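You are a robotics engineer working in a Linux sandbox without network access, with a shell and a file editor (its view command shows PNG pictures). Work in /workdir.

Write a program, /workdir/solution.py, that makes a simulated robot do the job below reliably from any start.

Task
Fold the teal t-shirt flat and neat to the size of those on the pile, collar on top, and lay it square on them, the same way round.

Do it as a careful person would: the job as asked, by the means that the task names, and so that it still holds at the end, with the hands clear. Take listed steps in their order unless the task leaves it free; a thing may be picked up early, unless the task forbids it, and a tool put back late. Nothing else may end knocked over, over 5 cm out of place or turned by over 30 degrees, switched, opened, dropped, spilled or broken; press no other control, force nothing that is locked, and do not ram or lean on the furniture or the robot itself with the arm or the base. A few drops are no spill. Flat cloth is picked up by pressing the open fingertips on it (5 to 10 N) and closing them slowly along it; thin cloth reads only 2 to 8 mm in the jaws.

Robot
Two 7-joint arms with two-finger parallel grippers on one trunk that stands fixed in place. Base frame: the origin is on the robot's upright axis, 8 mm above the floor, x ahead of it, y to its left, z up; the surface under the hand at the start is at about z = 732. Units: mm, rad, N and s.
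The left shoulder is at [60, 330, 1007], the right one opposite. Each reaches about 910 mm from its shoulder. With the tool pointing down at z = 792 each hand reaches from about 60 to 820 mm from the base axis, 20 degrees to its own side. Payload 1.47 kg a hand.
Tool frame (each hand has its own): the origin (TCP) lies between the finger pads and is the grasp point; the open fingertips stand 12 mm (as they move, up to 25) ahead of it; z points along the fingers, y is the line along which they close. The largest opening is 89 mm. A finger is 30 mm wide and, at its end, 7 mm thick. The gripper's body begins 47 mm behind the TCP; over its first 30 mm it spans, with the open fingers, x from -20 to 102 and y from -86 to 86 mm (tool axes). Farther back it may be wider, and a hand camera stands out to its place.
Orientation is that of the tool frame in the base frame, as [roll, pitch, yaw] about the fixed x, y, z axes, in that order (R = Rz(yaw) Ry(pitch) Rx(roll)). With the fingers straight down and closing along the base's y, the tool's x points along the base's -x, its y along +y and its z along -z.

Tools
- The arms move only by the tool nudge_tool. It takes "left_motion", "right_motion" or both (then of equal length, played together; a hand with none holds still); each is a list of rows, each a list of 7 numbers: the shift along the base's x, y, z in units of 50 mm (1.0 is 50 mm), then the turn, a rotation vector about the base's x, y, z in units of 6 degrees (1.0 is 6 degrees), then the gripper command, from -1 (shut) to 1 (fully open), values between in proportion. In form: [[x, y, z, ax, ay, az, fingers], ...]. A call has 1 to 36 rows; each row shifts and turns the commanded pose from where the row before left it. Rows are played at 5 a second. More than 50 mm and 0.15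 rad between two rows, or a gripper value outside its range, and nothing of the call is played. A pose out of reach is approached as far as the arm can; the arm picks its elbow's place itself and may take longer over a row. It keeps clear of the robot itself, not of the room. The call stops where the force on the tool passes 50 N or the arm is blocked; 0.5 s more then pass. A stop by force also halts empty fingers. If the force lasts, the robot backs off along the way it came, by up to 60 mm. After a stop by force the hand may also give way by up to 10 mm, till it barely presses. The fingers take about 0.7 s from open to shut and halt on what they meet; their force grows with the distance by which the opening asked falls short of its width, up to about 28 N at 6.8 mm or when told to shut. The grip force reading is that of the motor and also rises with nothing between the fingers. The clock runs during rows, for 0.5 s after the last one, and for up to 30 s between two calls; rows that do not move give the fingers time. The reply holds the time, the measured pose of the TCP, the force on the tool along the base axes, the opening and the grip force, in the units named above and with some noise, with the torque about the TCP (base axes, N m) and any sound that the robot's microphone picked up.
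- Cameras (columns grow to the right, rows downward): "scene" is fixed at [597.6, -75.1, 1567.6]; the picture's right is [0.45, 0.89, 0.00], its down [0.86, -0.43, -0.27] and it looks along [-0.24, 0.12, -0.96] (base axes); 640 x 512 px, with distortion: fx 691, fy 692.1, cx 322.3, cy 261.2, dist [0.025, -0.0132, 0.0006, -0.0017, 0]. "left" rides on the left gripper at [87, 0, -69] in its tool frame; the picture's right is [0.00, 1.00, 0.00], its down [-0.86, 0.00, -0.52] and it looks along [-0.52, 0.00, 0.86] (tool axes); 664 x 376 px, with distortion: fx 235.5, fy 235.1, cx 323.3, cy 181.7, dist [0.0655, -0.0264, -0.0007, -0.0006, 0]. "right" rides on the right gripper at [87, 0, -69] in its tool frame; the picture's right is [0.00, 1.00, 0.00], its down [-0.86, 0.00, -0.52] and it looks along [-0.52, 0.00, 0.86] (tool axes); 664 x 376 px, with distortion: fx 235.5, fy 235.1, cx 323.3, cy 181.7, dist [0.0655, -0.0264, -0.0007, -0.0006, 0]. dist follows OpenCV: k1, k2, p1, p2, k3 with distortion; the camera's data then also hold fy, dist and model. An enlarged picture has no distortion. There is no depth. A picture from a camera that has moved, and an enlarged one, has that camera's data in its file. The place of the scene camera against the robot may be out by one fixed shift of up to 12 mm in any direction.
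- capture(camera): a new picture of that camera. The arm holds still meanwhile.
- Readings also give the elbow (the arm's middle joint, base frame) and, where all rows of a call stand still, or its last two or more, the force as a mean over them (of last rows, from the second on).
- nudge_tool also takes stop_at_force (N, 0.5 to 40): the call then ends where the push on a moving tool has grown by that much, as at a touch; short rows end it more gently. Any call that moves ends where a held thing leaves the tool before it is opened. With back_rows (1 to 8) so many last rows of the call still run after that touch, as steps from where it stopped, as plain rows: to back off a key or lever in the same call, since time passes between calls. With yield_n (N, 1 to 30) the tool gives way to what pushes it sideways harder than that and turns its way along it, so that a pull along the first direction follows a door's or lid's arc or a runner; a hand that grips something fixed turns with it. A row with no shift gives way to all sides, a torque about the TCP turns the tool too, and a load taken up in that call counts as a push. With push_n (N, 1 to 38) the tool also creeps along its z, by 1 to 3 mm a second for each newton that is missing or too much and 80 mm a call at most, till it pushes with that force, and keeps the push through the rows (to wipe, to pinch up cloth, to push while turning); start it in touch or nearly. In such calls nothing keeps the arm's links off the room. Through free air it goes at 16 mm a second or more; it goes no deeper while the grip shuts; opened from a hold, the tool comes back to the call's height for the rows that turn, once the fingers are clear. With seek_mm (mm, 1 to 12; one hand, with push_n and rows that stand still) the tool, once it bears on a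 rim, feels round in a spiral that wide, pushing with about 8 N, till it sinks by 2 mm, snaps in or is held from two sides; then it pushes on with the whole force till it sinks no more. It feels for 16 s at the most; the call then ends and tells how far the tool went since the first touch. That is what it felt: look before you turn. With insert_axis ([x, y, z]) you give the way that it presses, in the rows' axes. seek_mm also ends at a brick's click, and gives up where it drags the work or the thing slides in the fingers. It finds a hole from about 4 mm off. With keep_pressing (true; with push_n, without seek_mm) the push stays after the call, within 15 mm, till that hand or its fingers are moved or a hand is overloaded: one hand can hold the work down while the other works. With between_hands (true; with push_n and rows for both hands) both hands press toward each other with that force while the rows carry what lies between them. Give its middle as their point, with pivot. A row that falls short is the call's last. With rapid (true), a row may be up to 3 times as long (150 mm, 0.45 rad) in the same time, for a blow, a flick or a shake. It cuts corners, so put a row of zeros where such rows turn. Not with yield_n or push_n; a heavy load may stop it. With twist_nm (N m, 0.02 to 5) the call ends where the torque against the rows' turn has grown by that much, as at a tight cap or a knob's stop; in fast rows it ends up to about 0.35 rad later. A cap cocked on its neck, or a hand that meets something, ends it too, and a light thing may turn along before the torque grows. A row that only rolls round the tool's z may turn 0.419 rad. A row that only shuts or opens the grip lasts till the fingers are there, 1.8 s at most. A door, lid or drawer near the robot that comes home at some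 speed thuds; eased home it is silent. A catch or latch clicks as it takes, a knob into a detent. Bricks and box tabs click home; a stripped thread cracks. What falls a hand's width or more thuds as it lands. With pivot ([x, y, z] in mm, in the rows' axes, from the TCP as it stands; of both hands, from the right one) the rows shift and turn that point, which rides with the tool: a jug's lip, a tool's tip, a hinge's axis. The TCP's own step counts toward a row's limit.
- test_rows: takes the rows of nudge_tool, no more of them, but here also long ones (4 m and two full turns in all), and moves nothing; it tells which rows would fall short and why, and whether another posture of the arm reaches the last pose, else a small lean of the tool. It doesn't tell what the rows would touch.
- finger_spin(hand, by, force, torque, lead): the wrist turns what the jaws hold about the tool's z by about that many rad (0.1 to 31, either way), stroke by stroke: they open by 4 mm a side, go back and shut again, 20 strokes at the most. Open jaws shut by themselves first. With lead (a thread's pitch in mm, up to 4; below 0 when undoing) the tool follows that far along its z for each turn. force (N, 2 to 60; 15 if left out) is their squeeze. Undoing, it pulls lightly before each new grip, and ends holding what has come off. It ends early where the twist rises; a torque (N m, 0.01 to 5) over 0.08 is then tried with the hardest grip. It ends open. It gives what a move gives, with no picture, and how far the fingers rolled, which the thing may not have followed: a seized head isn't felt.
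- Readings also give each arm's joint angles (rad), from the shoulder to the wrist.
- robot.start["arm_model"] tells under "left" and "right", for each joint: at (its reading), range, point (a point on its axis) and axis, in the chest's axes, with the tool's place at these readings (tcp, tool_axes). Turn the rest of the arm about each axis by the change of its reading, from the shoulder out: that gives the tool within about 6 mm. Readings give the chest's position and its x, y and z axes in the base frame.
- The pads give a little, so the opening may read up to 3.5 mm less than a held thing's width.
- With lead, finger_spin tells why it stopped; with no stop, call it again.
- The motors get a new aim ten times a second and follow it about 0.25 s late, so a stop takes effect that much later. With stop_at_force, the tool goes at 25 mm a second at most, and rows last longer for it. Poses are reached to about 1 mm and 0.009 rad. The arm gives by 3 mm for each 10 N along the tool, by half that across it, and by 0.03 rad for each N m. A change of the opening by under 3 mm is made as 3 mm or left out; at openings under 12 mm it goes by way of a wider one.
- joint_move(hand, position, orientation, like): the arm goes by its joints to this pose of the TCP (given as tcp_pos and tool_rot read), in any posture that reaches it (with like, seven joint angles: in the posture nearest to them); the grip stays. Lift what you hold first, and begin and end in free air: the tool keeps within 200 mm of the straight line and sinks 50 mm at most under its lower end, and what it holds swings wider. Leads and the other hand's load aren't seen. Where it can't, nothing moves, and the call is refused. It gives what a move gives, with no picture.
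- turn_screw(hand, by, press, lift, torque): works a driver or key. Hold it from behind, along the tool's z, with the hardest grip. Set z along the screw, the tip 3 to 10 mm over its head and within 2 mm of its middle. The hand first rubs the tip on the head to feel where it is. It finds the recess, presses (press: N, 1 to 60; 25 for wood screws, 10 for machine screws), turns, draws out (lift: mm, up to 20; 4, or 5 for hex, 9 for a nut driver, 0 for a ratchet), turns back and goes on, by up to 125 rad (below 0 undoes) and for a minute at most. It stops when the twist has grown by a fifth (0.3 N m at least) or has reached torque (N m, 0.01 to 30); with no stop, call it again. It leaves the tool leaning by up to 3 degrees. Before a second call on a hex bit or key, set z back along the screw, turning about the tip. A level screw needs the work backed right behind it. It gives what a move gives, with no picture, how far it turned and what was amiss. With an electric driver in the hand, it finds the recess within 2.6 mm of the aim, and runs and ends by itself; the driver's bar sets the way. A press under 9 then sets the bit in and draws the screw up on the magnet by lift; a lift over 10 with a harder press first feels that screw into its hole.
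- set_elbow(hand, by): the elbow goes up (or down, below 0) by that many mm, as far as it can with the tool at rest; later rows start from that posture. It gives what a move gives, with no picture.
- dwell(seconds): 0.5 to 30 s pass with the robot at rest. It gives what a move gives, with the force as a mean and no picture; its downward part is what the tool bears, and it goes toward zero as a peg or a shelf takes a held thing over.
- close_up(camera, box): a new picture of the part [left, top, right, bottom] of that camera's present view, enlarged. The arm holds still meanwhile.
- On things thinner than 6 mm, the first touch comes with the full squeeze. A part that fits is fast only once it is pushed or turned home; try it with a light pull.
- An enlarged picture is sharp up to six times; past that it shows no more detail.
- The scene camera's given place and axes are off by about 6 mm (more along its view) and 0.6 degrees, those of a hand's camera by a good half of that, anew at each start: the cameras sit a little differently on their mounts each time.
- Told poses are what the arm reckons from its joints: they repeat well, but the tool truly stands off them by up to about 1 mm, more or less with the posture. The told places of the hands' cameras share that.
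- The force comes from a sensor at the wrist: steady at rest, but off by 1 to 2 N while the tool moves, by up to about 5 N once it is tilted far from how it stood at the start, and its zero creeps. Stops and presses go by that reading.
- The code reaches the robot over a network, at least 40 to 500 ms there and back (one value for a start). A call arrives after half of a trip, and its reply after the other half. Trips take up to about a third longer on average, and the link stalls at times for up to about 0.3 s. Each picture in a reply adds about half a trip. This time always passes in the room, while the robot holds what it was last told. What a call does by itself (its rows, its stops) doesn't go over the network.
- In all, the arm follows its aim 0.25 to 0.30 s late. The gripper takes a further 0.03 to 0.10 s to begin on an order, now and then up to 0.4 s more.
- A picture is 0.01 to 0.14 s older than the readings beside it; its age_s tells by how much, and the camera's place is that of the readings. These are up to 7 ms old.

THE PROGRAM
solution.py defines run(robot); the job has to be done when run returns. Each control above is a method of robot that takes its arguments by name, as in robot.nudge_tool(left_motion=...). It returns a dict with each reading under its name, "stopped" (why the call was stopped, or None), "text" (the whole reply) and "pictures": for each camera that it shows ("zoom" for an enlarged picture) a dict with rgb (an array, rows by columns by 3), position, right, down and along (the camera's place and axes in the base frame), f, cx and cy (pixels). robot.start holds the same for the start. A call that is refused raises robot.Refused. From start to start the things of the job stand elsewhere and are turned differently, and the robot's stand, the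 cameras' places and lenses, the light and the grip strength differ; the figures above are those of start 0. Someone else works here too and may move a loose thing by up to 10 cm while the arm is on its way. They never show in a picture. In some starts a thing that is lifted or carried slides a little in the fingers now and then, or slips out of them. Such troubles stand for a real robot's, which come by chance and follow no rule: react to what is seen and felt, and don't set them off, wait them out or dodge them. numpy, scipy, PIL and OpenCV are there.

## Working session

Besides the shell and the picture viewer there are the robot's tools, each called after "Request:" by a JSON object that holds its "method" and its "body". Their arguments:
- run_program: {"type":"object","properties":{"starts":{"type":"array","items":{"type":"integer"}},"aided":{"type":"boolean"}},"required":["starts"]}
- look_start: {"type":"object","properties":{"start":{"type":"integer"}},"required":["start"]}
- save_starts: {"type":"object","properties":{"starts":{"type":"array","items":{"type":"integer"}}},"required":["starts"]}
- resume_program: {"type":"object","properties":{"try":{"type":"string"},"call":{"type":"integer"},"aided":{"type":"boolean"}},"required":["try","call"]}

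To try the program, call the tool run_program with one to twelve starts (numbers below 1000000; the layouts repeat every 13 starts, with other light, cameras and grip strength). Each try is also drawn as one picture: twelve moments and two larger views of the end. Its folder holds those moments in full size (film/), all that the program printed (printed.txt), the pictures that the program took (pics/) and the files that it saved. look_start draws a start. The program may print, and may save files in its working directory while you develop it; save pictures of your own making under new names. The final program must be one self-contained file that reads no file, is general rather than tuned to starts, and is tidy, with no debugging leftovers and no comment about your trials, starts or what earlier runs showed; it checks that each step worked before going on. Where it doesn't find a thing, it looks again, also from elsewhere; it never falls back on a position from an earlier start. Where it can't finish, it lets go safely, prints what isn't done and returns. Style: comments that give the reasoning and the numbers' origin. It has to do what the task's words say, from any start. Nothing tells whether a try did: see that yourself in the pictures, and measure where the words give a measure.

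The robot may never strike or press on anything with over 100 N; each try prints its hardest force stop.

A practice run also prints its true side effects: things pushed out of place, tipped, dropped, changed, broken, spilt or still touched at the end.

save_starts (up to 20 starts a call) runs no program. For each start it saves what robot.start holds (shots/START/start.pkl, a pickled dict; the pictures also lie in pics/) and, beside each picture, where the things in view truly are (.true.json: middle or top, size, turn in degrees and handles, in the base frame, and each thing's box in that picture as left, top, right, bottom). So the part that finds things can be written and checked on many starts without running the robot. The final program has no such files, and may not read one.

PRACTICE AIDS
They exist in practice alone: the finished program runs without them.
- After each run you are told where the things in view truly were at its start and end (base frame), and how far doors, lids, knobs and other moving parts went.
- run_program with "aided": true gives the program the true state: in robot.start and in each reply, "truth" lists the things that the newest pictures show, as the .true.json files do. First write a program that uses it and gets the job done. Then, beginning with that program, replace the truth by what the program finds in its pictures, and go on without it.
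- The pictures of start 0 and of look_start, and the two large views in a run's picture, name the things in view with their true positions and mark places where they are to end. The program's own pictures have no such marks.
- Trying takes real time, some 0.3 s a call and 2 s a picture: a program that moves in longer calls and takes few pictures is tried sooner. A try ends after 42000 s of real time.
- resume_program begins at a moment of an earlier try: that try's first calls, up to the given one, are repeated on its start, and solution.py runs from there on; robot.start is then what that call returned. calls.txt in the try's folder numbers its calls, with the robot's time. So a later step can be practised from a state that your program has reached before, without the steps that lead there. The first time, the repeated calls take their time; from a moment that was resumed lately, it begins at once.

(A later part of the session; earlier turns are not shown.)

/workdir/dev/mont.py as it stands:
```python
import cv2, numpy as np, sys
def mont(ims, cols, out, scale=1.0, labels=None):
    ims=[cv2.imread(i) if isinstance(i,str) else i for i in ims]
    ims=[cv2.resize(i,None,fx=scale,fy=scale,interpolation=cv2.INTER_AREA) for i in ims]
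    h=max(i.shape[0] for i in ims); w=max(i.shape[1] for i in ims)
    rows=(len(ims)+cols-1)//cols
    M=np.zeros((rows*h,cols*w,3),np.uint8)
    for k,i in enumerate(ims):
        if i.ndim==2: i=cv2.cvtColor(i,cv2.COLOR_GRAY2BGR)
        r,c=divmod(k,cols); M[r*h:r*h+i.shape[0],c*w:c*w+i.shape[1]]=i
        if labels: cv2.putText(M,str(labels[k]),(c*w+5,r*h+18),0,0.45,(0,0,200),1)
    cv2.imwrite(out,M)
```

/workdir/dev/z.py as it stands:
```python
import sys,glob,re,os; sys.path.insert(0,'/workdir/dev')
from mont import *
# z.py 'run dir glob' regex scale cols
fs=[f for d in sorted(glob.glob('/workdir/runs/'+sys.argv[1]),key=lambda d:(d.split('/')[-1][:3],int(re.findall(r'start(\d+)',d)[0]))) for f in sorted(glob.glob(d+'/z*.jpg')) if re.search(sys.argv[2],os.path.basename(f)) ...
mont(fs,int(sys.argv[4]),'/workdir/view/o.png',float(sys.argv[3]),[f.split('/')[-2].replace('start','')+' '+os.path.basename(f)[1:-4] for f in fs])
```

View /workdir/view/o.png

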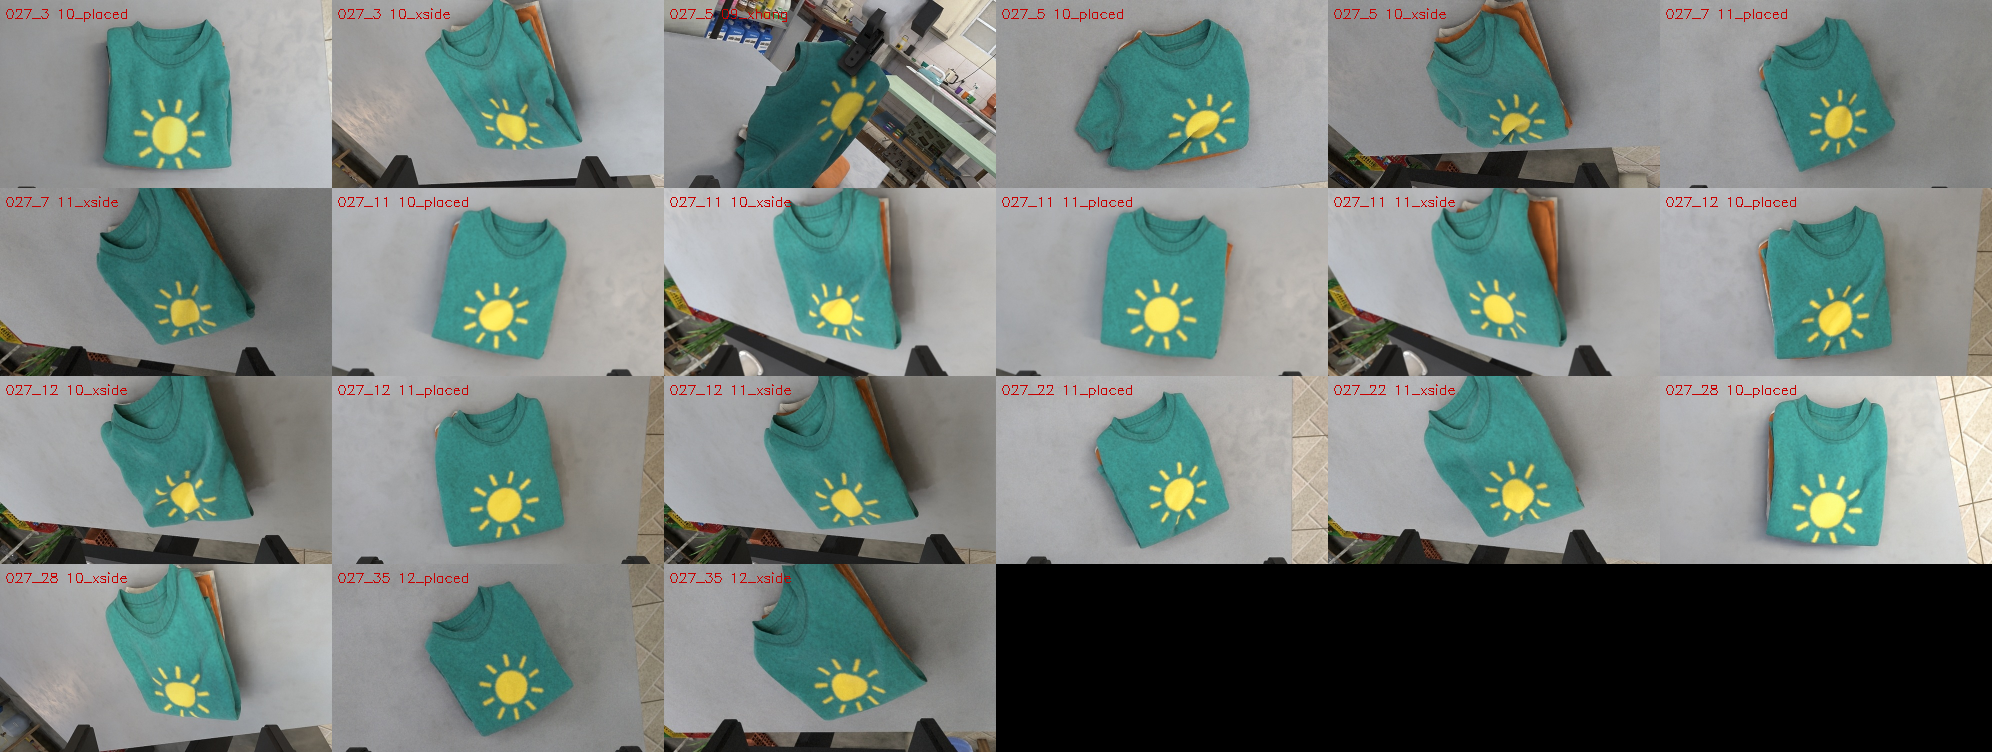

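```bash
cd /workdir; for s in 8 10 35; do echo "=== $s"; awk '/\] side /{p=1} p' runs/027_start$s/log.txt | grep -v -E 'truth|pile moved' | sed -E 's/^\[ *[0-9]+ +[0-9.]+ /[/' | head -34 | cut -c1-210; done; python3 dev/z.py '027_start[81]*' 'shoulders|side1|side-1|again' 0.5 6
```

```text
=== 8
[c45] side [array([156.,  45.]), array([234., 309.])]
[c46] test left hand would fall short: row 1, 3 (row 1: the arm would meet the other arm; short by 31.0 mm and 0.052 rad; another posture of the arm reaches the last pose)
right hand would fall short: row 2, 3 (row 2: the arm would meet the other arm; short by 63.0 mm and 0.0 rad; another posture of the arm reaches the last pose)
[c47] test left hand would fall short: row 2, 3, 4 (row 2: joint 1 at its end (1 is at the shoulder); short by 37.0 mm and 0.0 rad; another posture of the arm reaches the last pose)
[c48] test left hand would fall short: row 3 (row 3: joint 1 at its end (1 is at the shoulder); short by 17.0 mm and 0.0 rad; another posture of the arm reaches the last pose)
[c49] grips 2.46 [('right', -22, 12, 21), ('left', -52, 24, 50)]
[c50]   r 17 [504, 69, 739] w 2.5 F [ 0.3 -1.4  5.1] q [ 0.9  0.6 -0.1  1.8 -0.2  0.6  1.3]
[c50]   l 17 [717, -108, 742] w 2.5 F [-1.1 -0.3  2.8] q [ 0.1  1.3  0.9  1.  -1.   0.8 -0. ]
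[c51]   r 13 [539, 162, 747] w 2.5 F [-0.2  0.1  1.6] q [ 1.   1.1 -0.2  0.9 -0.2  1.2  1.4]
[c51]   l 13 [813, 135, 757] w 2.5 F [-0.2  0.  -0.4] q [-0.5  1.6  1.4  0.9 -0.7  0.8 -0.8]
[c52]   r 14 [635, -39, 1131] w 88.7 F [-0.2  0.1 -0.4] q [ 0.5  0.1 -0.1  1.7  0.4  0.8 -0.2]
[c52]   l 14 [629, 290, 1140] w 88.3 F [-0.2  0.  -0.3] q [-1.6  0.6  1.9  1.8 -0.4  1.   0.4]
[c53]   jm left [ 0.3 -0.1 -0.3  1.8  0.4  1.  -0.1]
[c55] look side1 102684.0 0.0 True
[c56] widths 3.01 430.91 [[88, 89, 80, 78, 81], [156, 155, 157, 209, 168]]
[c56] side [array([-155.,   45.]), array([-209.,  295.])]
[c56] no way [24, 23] 0 0
[c57] grips 0.28 [('left', -20, 0, 28)]
[c58]   l 15 [598, 329, 736] w 2.5 F [0.3 1.2 5.1] q [ 0.3  0.5 -0.3  2.   0.2  0.7 -0.5]
[c58]   r 15 [420, -331, 1134] w 88.7 F [-0.1 -0.2 -0.2] q [ 0.2 -0.6 -0.2  2.1 -0.1  1.3  0.1]
[c59]   l 9 [562, 236, 744] w 1.9 F [ 0.3 -0.5 -0.1] q [ 0.9  0.6 -0.6  2.1 -0.3  0.6  0.3]
[c60]   l 16 [644, 331, 1139] w 88.3 F [-0.2  0.  -0.2] q [ 0.3 -0.  -0.5  1.7  0.4  1.  -0.1]
[c60]   r 16 [648, 4, 1133] w 88.7 F [-0.1  0.  -0.6] q [ 0.5  0.2 -0.1  1.6  0.4  0.8 -0.2]
[c61] grips 1.0 [('left', -20, 29, 40)]
[c62]   l 15 [860, 285, 742] w 0.0 F [0.1 0.6 3.3] q [ 0.2  1.1 -0.3  1.1  0.7  0.5 -0.8]
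[c62]   r 15 [420, -331, 1134] w 88.7 F [ 0.2 -0.1  0.2] q [ 0.2 -0.6 -0.2  2.1 -0.1  1.3  0.1]
[c62] setback the left hand has no cloth
[c63]   l 8 [774, 290, 913] w 34.7 F [-0.2 -0.5 -0.3] q [ 0.3  0.6 -0.4  1.6  0.7  0.6 -0.8]
[c63]   r 8 [420, -331, 1137] w 88.7 F [ 0.3  0.  -0.1] q [ 0.2 -0.6 -0.2  2.1 -0.1  1.3  0.1]
[c64]   l 5 [644, 334, 1140] w 88.7 F [ 0.1  0.  -0.3] q [ 0.4 -0.  -0.5  1.7  0.4  1.  -0.1]
[c64]   r 5 [648, 5, 1133] w 88.7 F [ 0.1  0.1 -0.9] q [ 0.5  0.2 -0.1  1.6  0.4  0.8 -0.2]
[c65]   jm left [ 0.4 -0.  -0.5  1.7  0.4  1.  -0.1]
[c66]   jm right [ 0.5  0.2 -0.1  1.6  0.4  0.8 -0.2]
[c68] look again 86484.0 0.0 True
=== 10
[c44] side [array([157.,  45.]), array([235., 302.])]
[c45] test left hand would fall short: row 2 (row 2: the arm would meet the other arm; short by 14.0 mm and 0.0 rad; another posture of the arm reaches the last pose)
[c46] test left hand would fall short: row 2 (row 2: the arm would meet the other arm; short by 26.0 mm and 0.0 rad; another posture of the arm reaches the last pose)
[c47] grips 1.48 [('left', 0, 6, 29), ('right', 0, 6, 33)]
[c48]   l 15 [493, -205, 737] w 2.2 F [ 0.  -0.9  3.2] q [ 0.8  1.   0.2  1.2 -0.3  0.9  1.1]
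[c48]   r 15 [752, -283, 736] w 1.9 F [-0.2 -0.9  3.3] q [ 0.4  1.  -0.5  1.2  0.5  0.9 -0.2]
[c49]   l 13 [494, -143, 775] w 2.2 F [ 0.3  0.  -0.3] q [ 0.3  0.6  0.5  1.9 -0.1  0.3  0.8] SHORT [-1, -41, 31] 0.06
[c49]   r 13 [750, -114, 814] w 1.9 F [ 0.1 -0.7  0.2] q [ 0.6  1.  -0.3  1.  -0.3  1.1  0.6] SHORT [-1, -92, 63] 0.21
[c49]    ! left hand out of reach, approached as far as the arm can: row 8 (row 8: the arm would meet the other arm; short by 7.0 mm and 0.035 rad)
[c50]   r 6 [753, -21, 753] w 1.9 F [ 0.1 -0.2  0.2] q [ 0.7  1.2 -0.3  0.9 -0.3  0.9  0.9]
[c50]   l 6 [494, -101, 745] w 2.2 F [-0.2  0.2  0. ] q [ 0.1  0.7  0.6  2.1 -0.1  0.1  0.6]
[c51]   l 16 [495, -68, 753] w 25.9 F [ 0.   0.1 -0.1] q [ 0.2  0.6  0.5  2.1 -0.1  0.2  0.7] SHORT [-94, -166, -380] 0.52
[c51]   r 16 [754, 19, 760] w 26.3 F [-0.2  0.2  0. ] q [ 0.7  1.1 -0.3  1.  -0.3  0.7  1. ] SHORT [168, 251, -376] 0.56
[c51]    ! left hand out of reach, approached as far as the arm can: row 6 (row 6: the arm would meet the other arm; short by 2.0 mm and 0.105 rad)
[c52]   r 10 [753, 26, 792] w 26.3 F [ 0.2  0.2 -0.3] q [ 0.7  1.  -0.2  1.1 -0.2  0.7  0.9] SHORT [167, 257, -344] 0.45
[c52]   l 10 [495, -63, 767] w 25.9 F [ 0.   0.2 -0.3] q [ 0.3  0.5  0.4  2.  -0.1  0.4  0.8] SHORT [-94, -161, -366] 0.55
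[c52]    ! left hand out of reach, approached as far as the arm can: row 3 (row 3: the arm would meet the other arm; short by 15.0 mm and 0.105 rad)
[c53]   r 8 [740, 20, 837] w 26.3 F [ 0.1 -0.3  0.3] q [ 0.7  0.9 -0.2  1.2 -0.3  0.7  0.9] SHORT [154, 251, -299] 0.45
[c53]   l 8 [488, -54, 796] w 25.9 F [ 0.1  0.  -0.2] q [ 0.4  0.4  0.4  2.  -0.2  0.5  0.8] SHORT [-100, -152, -337] 0.58
[c53]    ! left hand out of reach, approached as far as the arm can: row 2 (row 2: the arm would meet the other arm; short by 18.0 mm and 0.052 rad)
[c54]   r 6 [586, -232, 1135] w 88.8 F [ 0.3  0.3 -0.1] q [-0.1 -0.2  0.1  2.   0.5  0.9 -0.2]
[c54]   l 6 [588, 98, 1131] w 88.8 F [-0.1  0.2 -0.2] q [ 0.  -0.2  0.3  1.9  0.5  0.8 -0.2]
[c56] look side1 94420.0 0.0 True
[c57] widths 6.72 431.64 [[87, 88, 91, 62, 19], [155, 154, 157, 179, 163]]
[c57] setback the shirt no longer lies flat
[c57] widths 13.91 429.72 [[89, 88, 90, 62, 15], [153, 154, 158, 182, 161]]
[c57] restart the shirt no longer lies flat
[c58]   l 2 [588, 98, 1135] w 88.8 F [ 0.2  0.3 -0.3] q [ 0.  -0.2  0.3  1.9  0.5  0.8 -0.2]
[c58]   r 2 [585, -232, 1138] w 88.8 F [ 0.1  0.4 -0.4] q [-0.1 -0.2  0.1  2.   0.5  0.9 -0.2]
[c59]   l 1 [571, 145, 1134] w 88.8 F [ 0.1  0.1 -0.2] q [-0.  -0.3  0.2  2.   0.5  0.8 -0.2]
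[c59]   r 1 [571, -185, 1134] w 88.8 F [ 0.3 -0.2 -0.1] q [-0.1 -0.3  0.2  2.   0.5  0.9 -0.2]
[c60]   jm left [ 0.3 -0.2 -0.1  2.   0.4  0.8 -0.2]
[c61]   jm right [ 0.4 -0.3 -0.2  2.   0.4  0.8 -0.1]
=== 35
[c44] side [array([161.,  45.]), array([244., 308.])]
[c45] grips 1.18 [('left', 0, 0, 28), ('right', 0, 0, 26)]
[c46]   l 16 [433, -150, 739] w 0.0 F [ 0.2 -1.6  6.3] q [ 0.5  0.8  0.5  1.6 -0.4  0.8  1.2]
[c46]   r 16 [699, -231, 739] w 2.0 F [-0.7 -2.   7.3] q [ 0.5  0.9 -0.5  1.4  0.5  0.9 -0.1]
[c46] setback the left hand has no cloth
[c47]   l 8 [376, -77, 915] w 34.5 F [ 0.   0.2 -0.1] q [ 0.3  0.2  0.7  1.9 -0.1  1.1  1. ]
[c47]   r 8 [609, -243, 914] w 34.5 F [0.1 0.  0.1] q [ 0.8  0.4 -0.7  1.7  0.3  1.1 -0. ]
[c48]   l 5 [527, 156, 1135] w 88.8 F [ 0.6  0.2 -0.2] q [ 0.1 -0.4  0.1  2.1  0.5  0.9 -0.2]
[c48]   r 5 [528, -175, 1136] w 88.8 F [-0.2  0.1 -0.3] q [ 0.9 -0.5 -0.5  2.2 -0.   0.8  0.1]
[c49]   jm left [ 0.3 -0.4 -0.   2.1  0.4  0.8 -0.2]
[c50]   jm right [ 0.3 -0.4 -0.1  2.2  0.4  0.9 -0.1]
[c52] look again 141572.0 0.0 True
[c53] widths 6.66 435.63 [[155, 157, 163, 245, 165], [153, 157, 159, 183, 173]]
[c53] setback the shirt no longer lies flat
[c53] widths 1.94 434.8 [[155, 157, 162, 241, 162], [153, 158, 160, 185, 176]]
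[c53] side [array([154.,  60.]), array([240., 305.])]
[c54] grips 1.14 [('left', 0, 0, 28), ('right', 0, 0, 25)]
[c55]   l 16 [444, -135, 739] w 2.3 F [ 0.4 -1.7  5.5] q [ 0.6  0.7  0.3  1.7 -0.3  0.8  1.1]
[c55]   r 16 [689, -222, 739] w 3.2 F [-0.3 -2.   6.4] q [ 0.2  0.8 -0.1  1.5  0.1  0.9  0.1]
[c56]   l 13 [444, -46, 747] w 2.3 F [0.1 0.5 0.3] q [-0.2  0.6  0.8  2.3  0.1  0.2  0.4]
[c56]   r 13 [690, 41, 753] w 3.2 F [0.6 0.1 0.4] q [ 0.8  1.1 -0.2  0.9 -0.3  1.   0.9]
[c57]   l 16 [527, 158, 1137] w 88.8 F [-0.1  0.5  0.3] q [ 1.3 -0.7 -0.8  2.2 -0.4  0.8  0.4]
[c57]   r 16 [526, -173, 1137] w 88.8 F [-0.4 -0.1 -0.4] q [-0.4 -0.5  0.4  2.1  0.7  1.  -0.4]
[c59] look again 105772.0 0.0 True
[c60] widths 1.84 439.62 [[94, 93, 88, 87, 88], [156, 157, 156, 181, 172]]
[c60] side [array([-159.,   45.]), array([-190.,  339.])]
[c61] test left hand would fall short: row 6, 7, 8, 9, 10 (row 6: joint 1 at its end (1 is at the shoulder); short by 7.0 mm and 0.017 rad; another posture of the arm reaches the last pose)
[c62] test left hand would fall short: row 7, 8, 9, 10 (row 7: joint 1 at its end (1 is at the shoulder); short by 55.0 mm and 0.227 rad; another posture of the arm reaches the last pose)
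[c63] test left hand would fall short: row 7, 8, 9, 10 (row 7: joint 1 at its end (1 is at the shoulder); short by 36.0 mm and 0.14 rad; another posture of the arm reaches the last pose)
[c64] test left hand would fall short: row 7, 8, 9, 10 (row 7: joint 1 at its end (1 is at the shoulder); short by 28.0 mm and 0.105 rad; another posture of the arm reaches the last pose)
[c65] test left hand would fall short: row 6, 7, 8, 9, 10 (row 6: joint 1 at its end (1 is at the shoulder); short by 7.0 mm and 0.017 rad; another posture of the arm reaches the last pose)
[c66] test left hand would fall short: row 7, 8, 9, 10 (row 7: joint 1 at its end (1 is at the shoulder); short by 5.0 mm and 0.017 rad; another posture of the arm reaches the last pose)
[c67] test left hand would fall short: row 7, 8, 9, 10 (row 7: joint 1 at its end (1 is at the shoulder); short by 55.0 mm and 0.227 rad; another posture of the arm reaches the last pose)
[c68] test left hand would fall short: row 6, 7, 8, 9, 10 (row 6: joint 1 at its end (1 is at the shoulder); short by 7.0 mm and 0.017 rad; another posture of the arm reaches the last pose)
```

View /workdir/view/o.png

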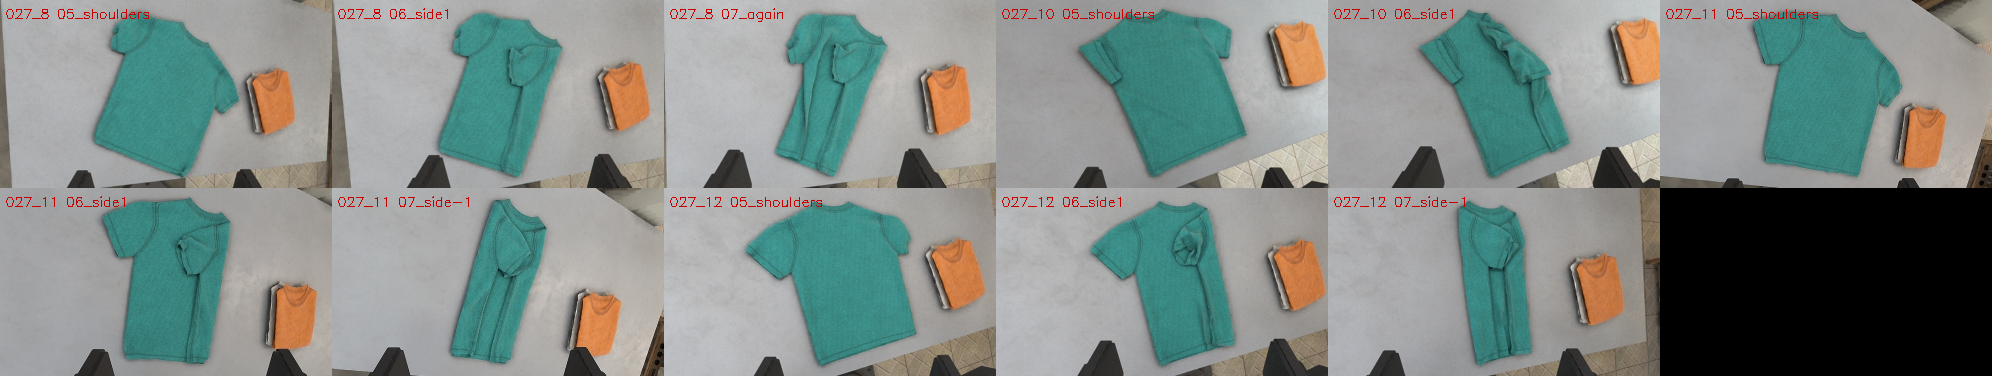

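```bash
cd /workdir && ls runs/027_start10/film; sed -n '48,56p' runs/027_start10/calls.txt | cut -c1-150; cat dev/z.py; python3 - <<'E'
import cv2,glob,numpy as np
f=sorted(glob.glob('/workdir/runs/027_start10/film/*'))
ims=[cv2.imread(x) for x in f[-5:-2]]
a=cv2.imread('/workdir/runs/027_start10/z06_side1.jpg'); b=cv2.imread('/workdir/runs/027_start12/z06_side1.jpg')
h=480
cv2.imwrite('/workdir/view/o.png',np.hstack([cv2.resize(i,(int(i.shape[1]*h/i.shape[0]),h)) for i in ims[1:]+[a[:,130:530],b[:,130:530]]]))
E
```

```text
00_0s.png
01_13s.png
02_19s.png
03_32s.png
04_46s.png
05_59s.png
06_65s.png
07_83s.png
08_91s.png
09_109s.png
10_116s.png
11_125s.png
48 105.8 s nudge_tool
49 109.5 s nudge_tool
50 111.3 s nudge_tool
51 113.1 s nudge_tool
52 114.4 s nudge_tool
53 115.6 s nudge_tool
54 118.7 s nudge_tool
55 118.7 s capture
56 118.8 s capture
import sys,glob,re,os; sys.path.insert(0,'/workdir/dev')
from mont import *
# z.py 'run dir glob' regex scale cols
fs=[f for d in sorted(glob.glob('/workdir/runs/'+sys.argv[1]),key=lambda d:(d.split('/')[-1][:3],int(re.findall(r'start(\d+)',d)[0]))) for f in sorted(glob.glob(d+'/z*.jpg')) if re.search(sys.argv[2],os.path.basename(f))]
mont(fs,int(sys.argv[4]),'/workdir/view/o.png',float(sys.argv[3]),[f.split('/')[-2].replace('start','')+' '+os.path.basename(f)[1:-4] for f in fs])
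```

View /workdir/view/o.png

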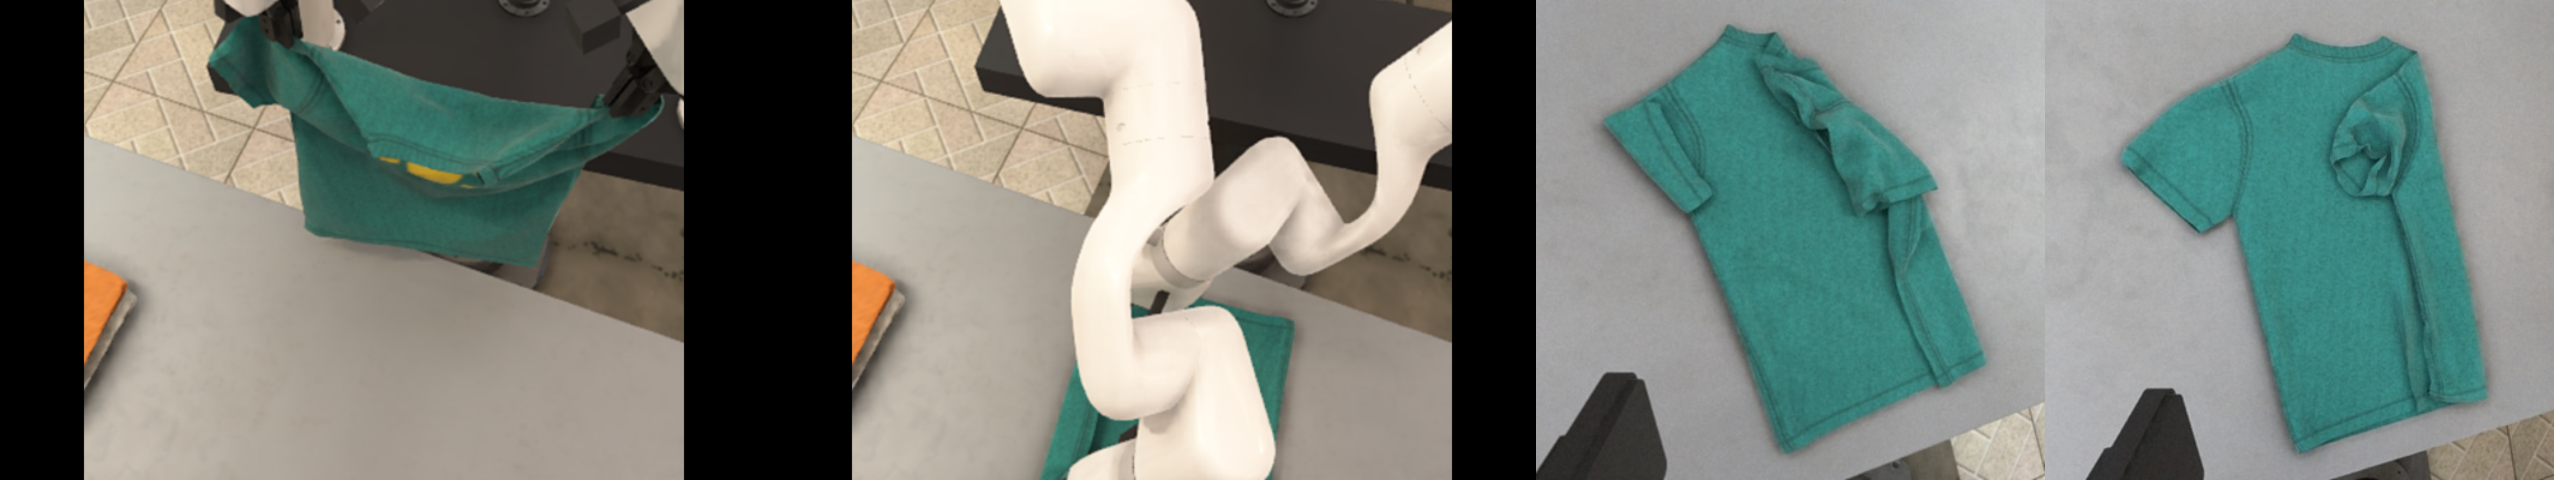

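```bash
cd /workdir && for s in 6; do echo "=== $s"; awk '/\] side /{p=1} p' runs/027_start$s/log.txt | grep -v -E 'truth|pile moved|w 88|jm' | sed -E 's/^\[ *[0-9]+ +[0-9.]+ /[/; s/ q \[[^]]*\]//' | head -40 | cut -c1-170; done;  grep -E "\] (lay |lays|look|felt|heap|grips|test|pile \[)" runs/027_start23/log.txt | sed -E 's/^\[ *[0-9]+ +[0-9.]+ /[/' | uniq | cut -c1-130 | head -40; python3 - <<'E'
import sys,glob; sys.path.insert(0,'/workdir/dev')
from mont import *
fs=sorted(glob.glob('/workdir/runs/027_start6/z0[5-9]*'))+sorted(glob.glob('/workdir/runs/027_start23/z*'))[::2]+glob.glob('/workdir/runs/027_start23/v01*')
mont(fs,5,'/workdir/view/o.png',0.6,[f[-22:-4] for f in fs])
E
```

```text
=== 6
[c45] side [array([154.,  45.]), array([230., 301.])]
[c46] grips 0.6 [('left', -1, 6, 29)]
[c47]   l 16 [641, -85, 740] w 3.5 F [-0.4 -1.1  3.3]
[c48]   l 13 [648, 166, 750] w 3.5 F [-0.2  0.3  0.2]
[c50] grips 0.22 [('right', -1, 0, 28)]
[c51]   r 15 [383, -3, 737] w 0.0 F [ 0.  -0.2  0. ]
[c51] setback the right hand has no cloth
[c52]   r 8 [319, -65, 917] w 34.8 F [ 0.3 -0.3 -0.1]
[c57] look again 98516.0 0.0 True
[c58] widths 3.67 434.04 [[87, 86, 80, 76, 75], [151, 155, 152, 174, 167]]
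[c58] side [array([-157.,   45.]), array([-190.,  345.])]
[c59] grips 0.42 [('left', 0, 0, 27)]
[c60]   l 15 [694, 303, 741] w 2.4 F [-1.   1.3  7.8]
[c61]   l 10 [688, 127, 752] w 2.4 F [-0.8 -0.4 -0.5]
[c63] grips 0.09 [('left', 0, 0, 28)]
[c64]   l 15 [393, 273, 739] w 2.4 F [-0.4  1.7  7.5]
[c65]   l 9 [389, 170, 746] w 2.4 F [-0.5 -0.7 -0.5]
[c68] look side-1 70376.0 0.0 True
[c69] widths 4.57 436.27 [[89, 90, 84, 81, 80], [79, 89, 90, 85, 81]]
[c69] half 421.08 0 [array([ 63., 409.]), array([-61., 408.])]
[c70] grips 2.16 [('right', 67, 36, 35), ('left', 89, 0, 0)]
[c71]   r 17 [741, 81, 749] w 0.8 F [ 0.6 -0.6  2.8]
[c71]   l 17 [736, 195, 741] w 2.4 F [ 1.6 -0.6  5.1]
[c72]   r 19 [346, 84, 761] w 0.0 F [-0.1  0.5 -1. ]
[c72]   l 19 [344, 198, 752] w 2.4 F [ 0.  -0.4 -0.1]
[c75] look half 41888.0 180.0 True
[c76] size [208, 235] 4.92 180.0 0.86
[c76] setback the folded shirt is not the size and shape of the others
[c76] widths 17.5 223.06 [[113, 106, 88, -9999, -9999], [77, 103, 98, -9999, -9999]]
[c76] restart the folded shirt is not the size and shape of the others
[c4] heap [682, -441, 729]
[c6] felt 729.24 730.85
[c9] pile [450, -647] -51.1 2.96 [182, 220] {'name': 'folded orange t-shirt', 'centre': [450.0, -646.0, 762.0], 'size': [189.0, 22
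[c11] felt 772.85 769.77
[c15] look heap 31992.0 0.0 True
[c16] lays [(87, 119, 1), (119, 110, 1), (119, 130, -1), (129, 140, -1), (168, 130, 1)]
[c17] grips 0.81 [('right', -95, 0, 30)]
[c28] look fetch 20188.0 0.0 True
[c29] lays [(87, 119, 1), (119, 110, 1), (119, 130, -1), (129, 140, -1), (168, 130, 1)]
[c30] grips 0.41 [('right', -6, 0, 18)]
[c41] look fetch 21272.0 0.0 True
[c42] lays [(87, 119, 1), (119, 110, 1), (119, 130, -1), (129, 140, -1), (168, 130, 1)]
[c43] grips 0.66 [('right', 57, 0, 21)]
[c54] look fetch 20132.0 0.0 True
[c55] lays [(87, 119, 1), (119, 110, 1), (119, 130, -1), (129, 140, -1), (168, 130, 1)]
[c56] grips 0.46 [('right', 73, 0, 12)]
[c67] look fetch 24028.0 0.0 True
[c68] lays [(87, 119, 1), (119, 110, 1), (119, 130, -1), (129, 140, -1), (168, 130, 1)]
[c69] grips 2.95 [('left', -32, 35, 59), ('right', -69, 0, 21)]
[c69] lay [787, -291] 130.0 [-0.77 -0.64] 154.04
[c78] look corners 48936.0 0.0 True
[c79] lays [(194, 130, -1), (204, 119, -1), (243, 110, -1), (280, 140, -1), (556, 150, -1)]
[c79] lays [(194, 130, -1), (204, 119, -1), (210, 140, 1), (219, 130, 1), (243, 110, -1)]
[c80] grips 0.77 [('right', 28, 0, 39)]
[c91] look fetch 25524.0 28.0 True
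[c92] lays [(87, 119, 1), (119, 110, 1), (119, 130, -1), (129, 140, -1), (168, 130, 1)]
[c93] grips 2.33 [('left', -35, 24, 59), ('right', -13, 6, 23)]
[c93] lay [787, -291] 130.0 [-0.77 -0.64] 180.1
[c102] look corners 65012.0 2472.0 True
[c103] lays [(210, 140, 1), (219, 130, 1), (294, 119, 1), (311, 150, 1), (534, 20, 1)]
[c104] grips 3.4 [('left', -50, 42, 42), ('right', -17, 0, 36)]
[c104] lay [817, -216] 140.0 [-0.64 -0.77] 200.67
[c113] look corners 121228.0 0.0 True
[c114] lays [(520, 130, 1), (629, 119, 1), (710, 140, 1), (864, 150, 1), (866, 110, 1)]
[c114] lays [(194, 130, -1), (204, 119, -1), (243, 110, -1), (280, 140, -1), (556, 150, -1)]
[c114] lays [(148, 130, -1), (150, 140, -1), (197, 119, 1), (233, 110, 1), (251, 150, -1)]
[c115] grips 2.9 [('left', -14, 29, 39), ('right', 11, 0, 9)]
[c115] lay [562, -531] 130.0 [0.77 0.64] 429.72
[c131] look corners 95100.0 0.0 True
```

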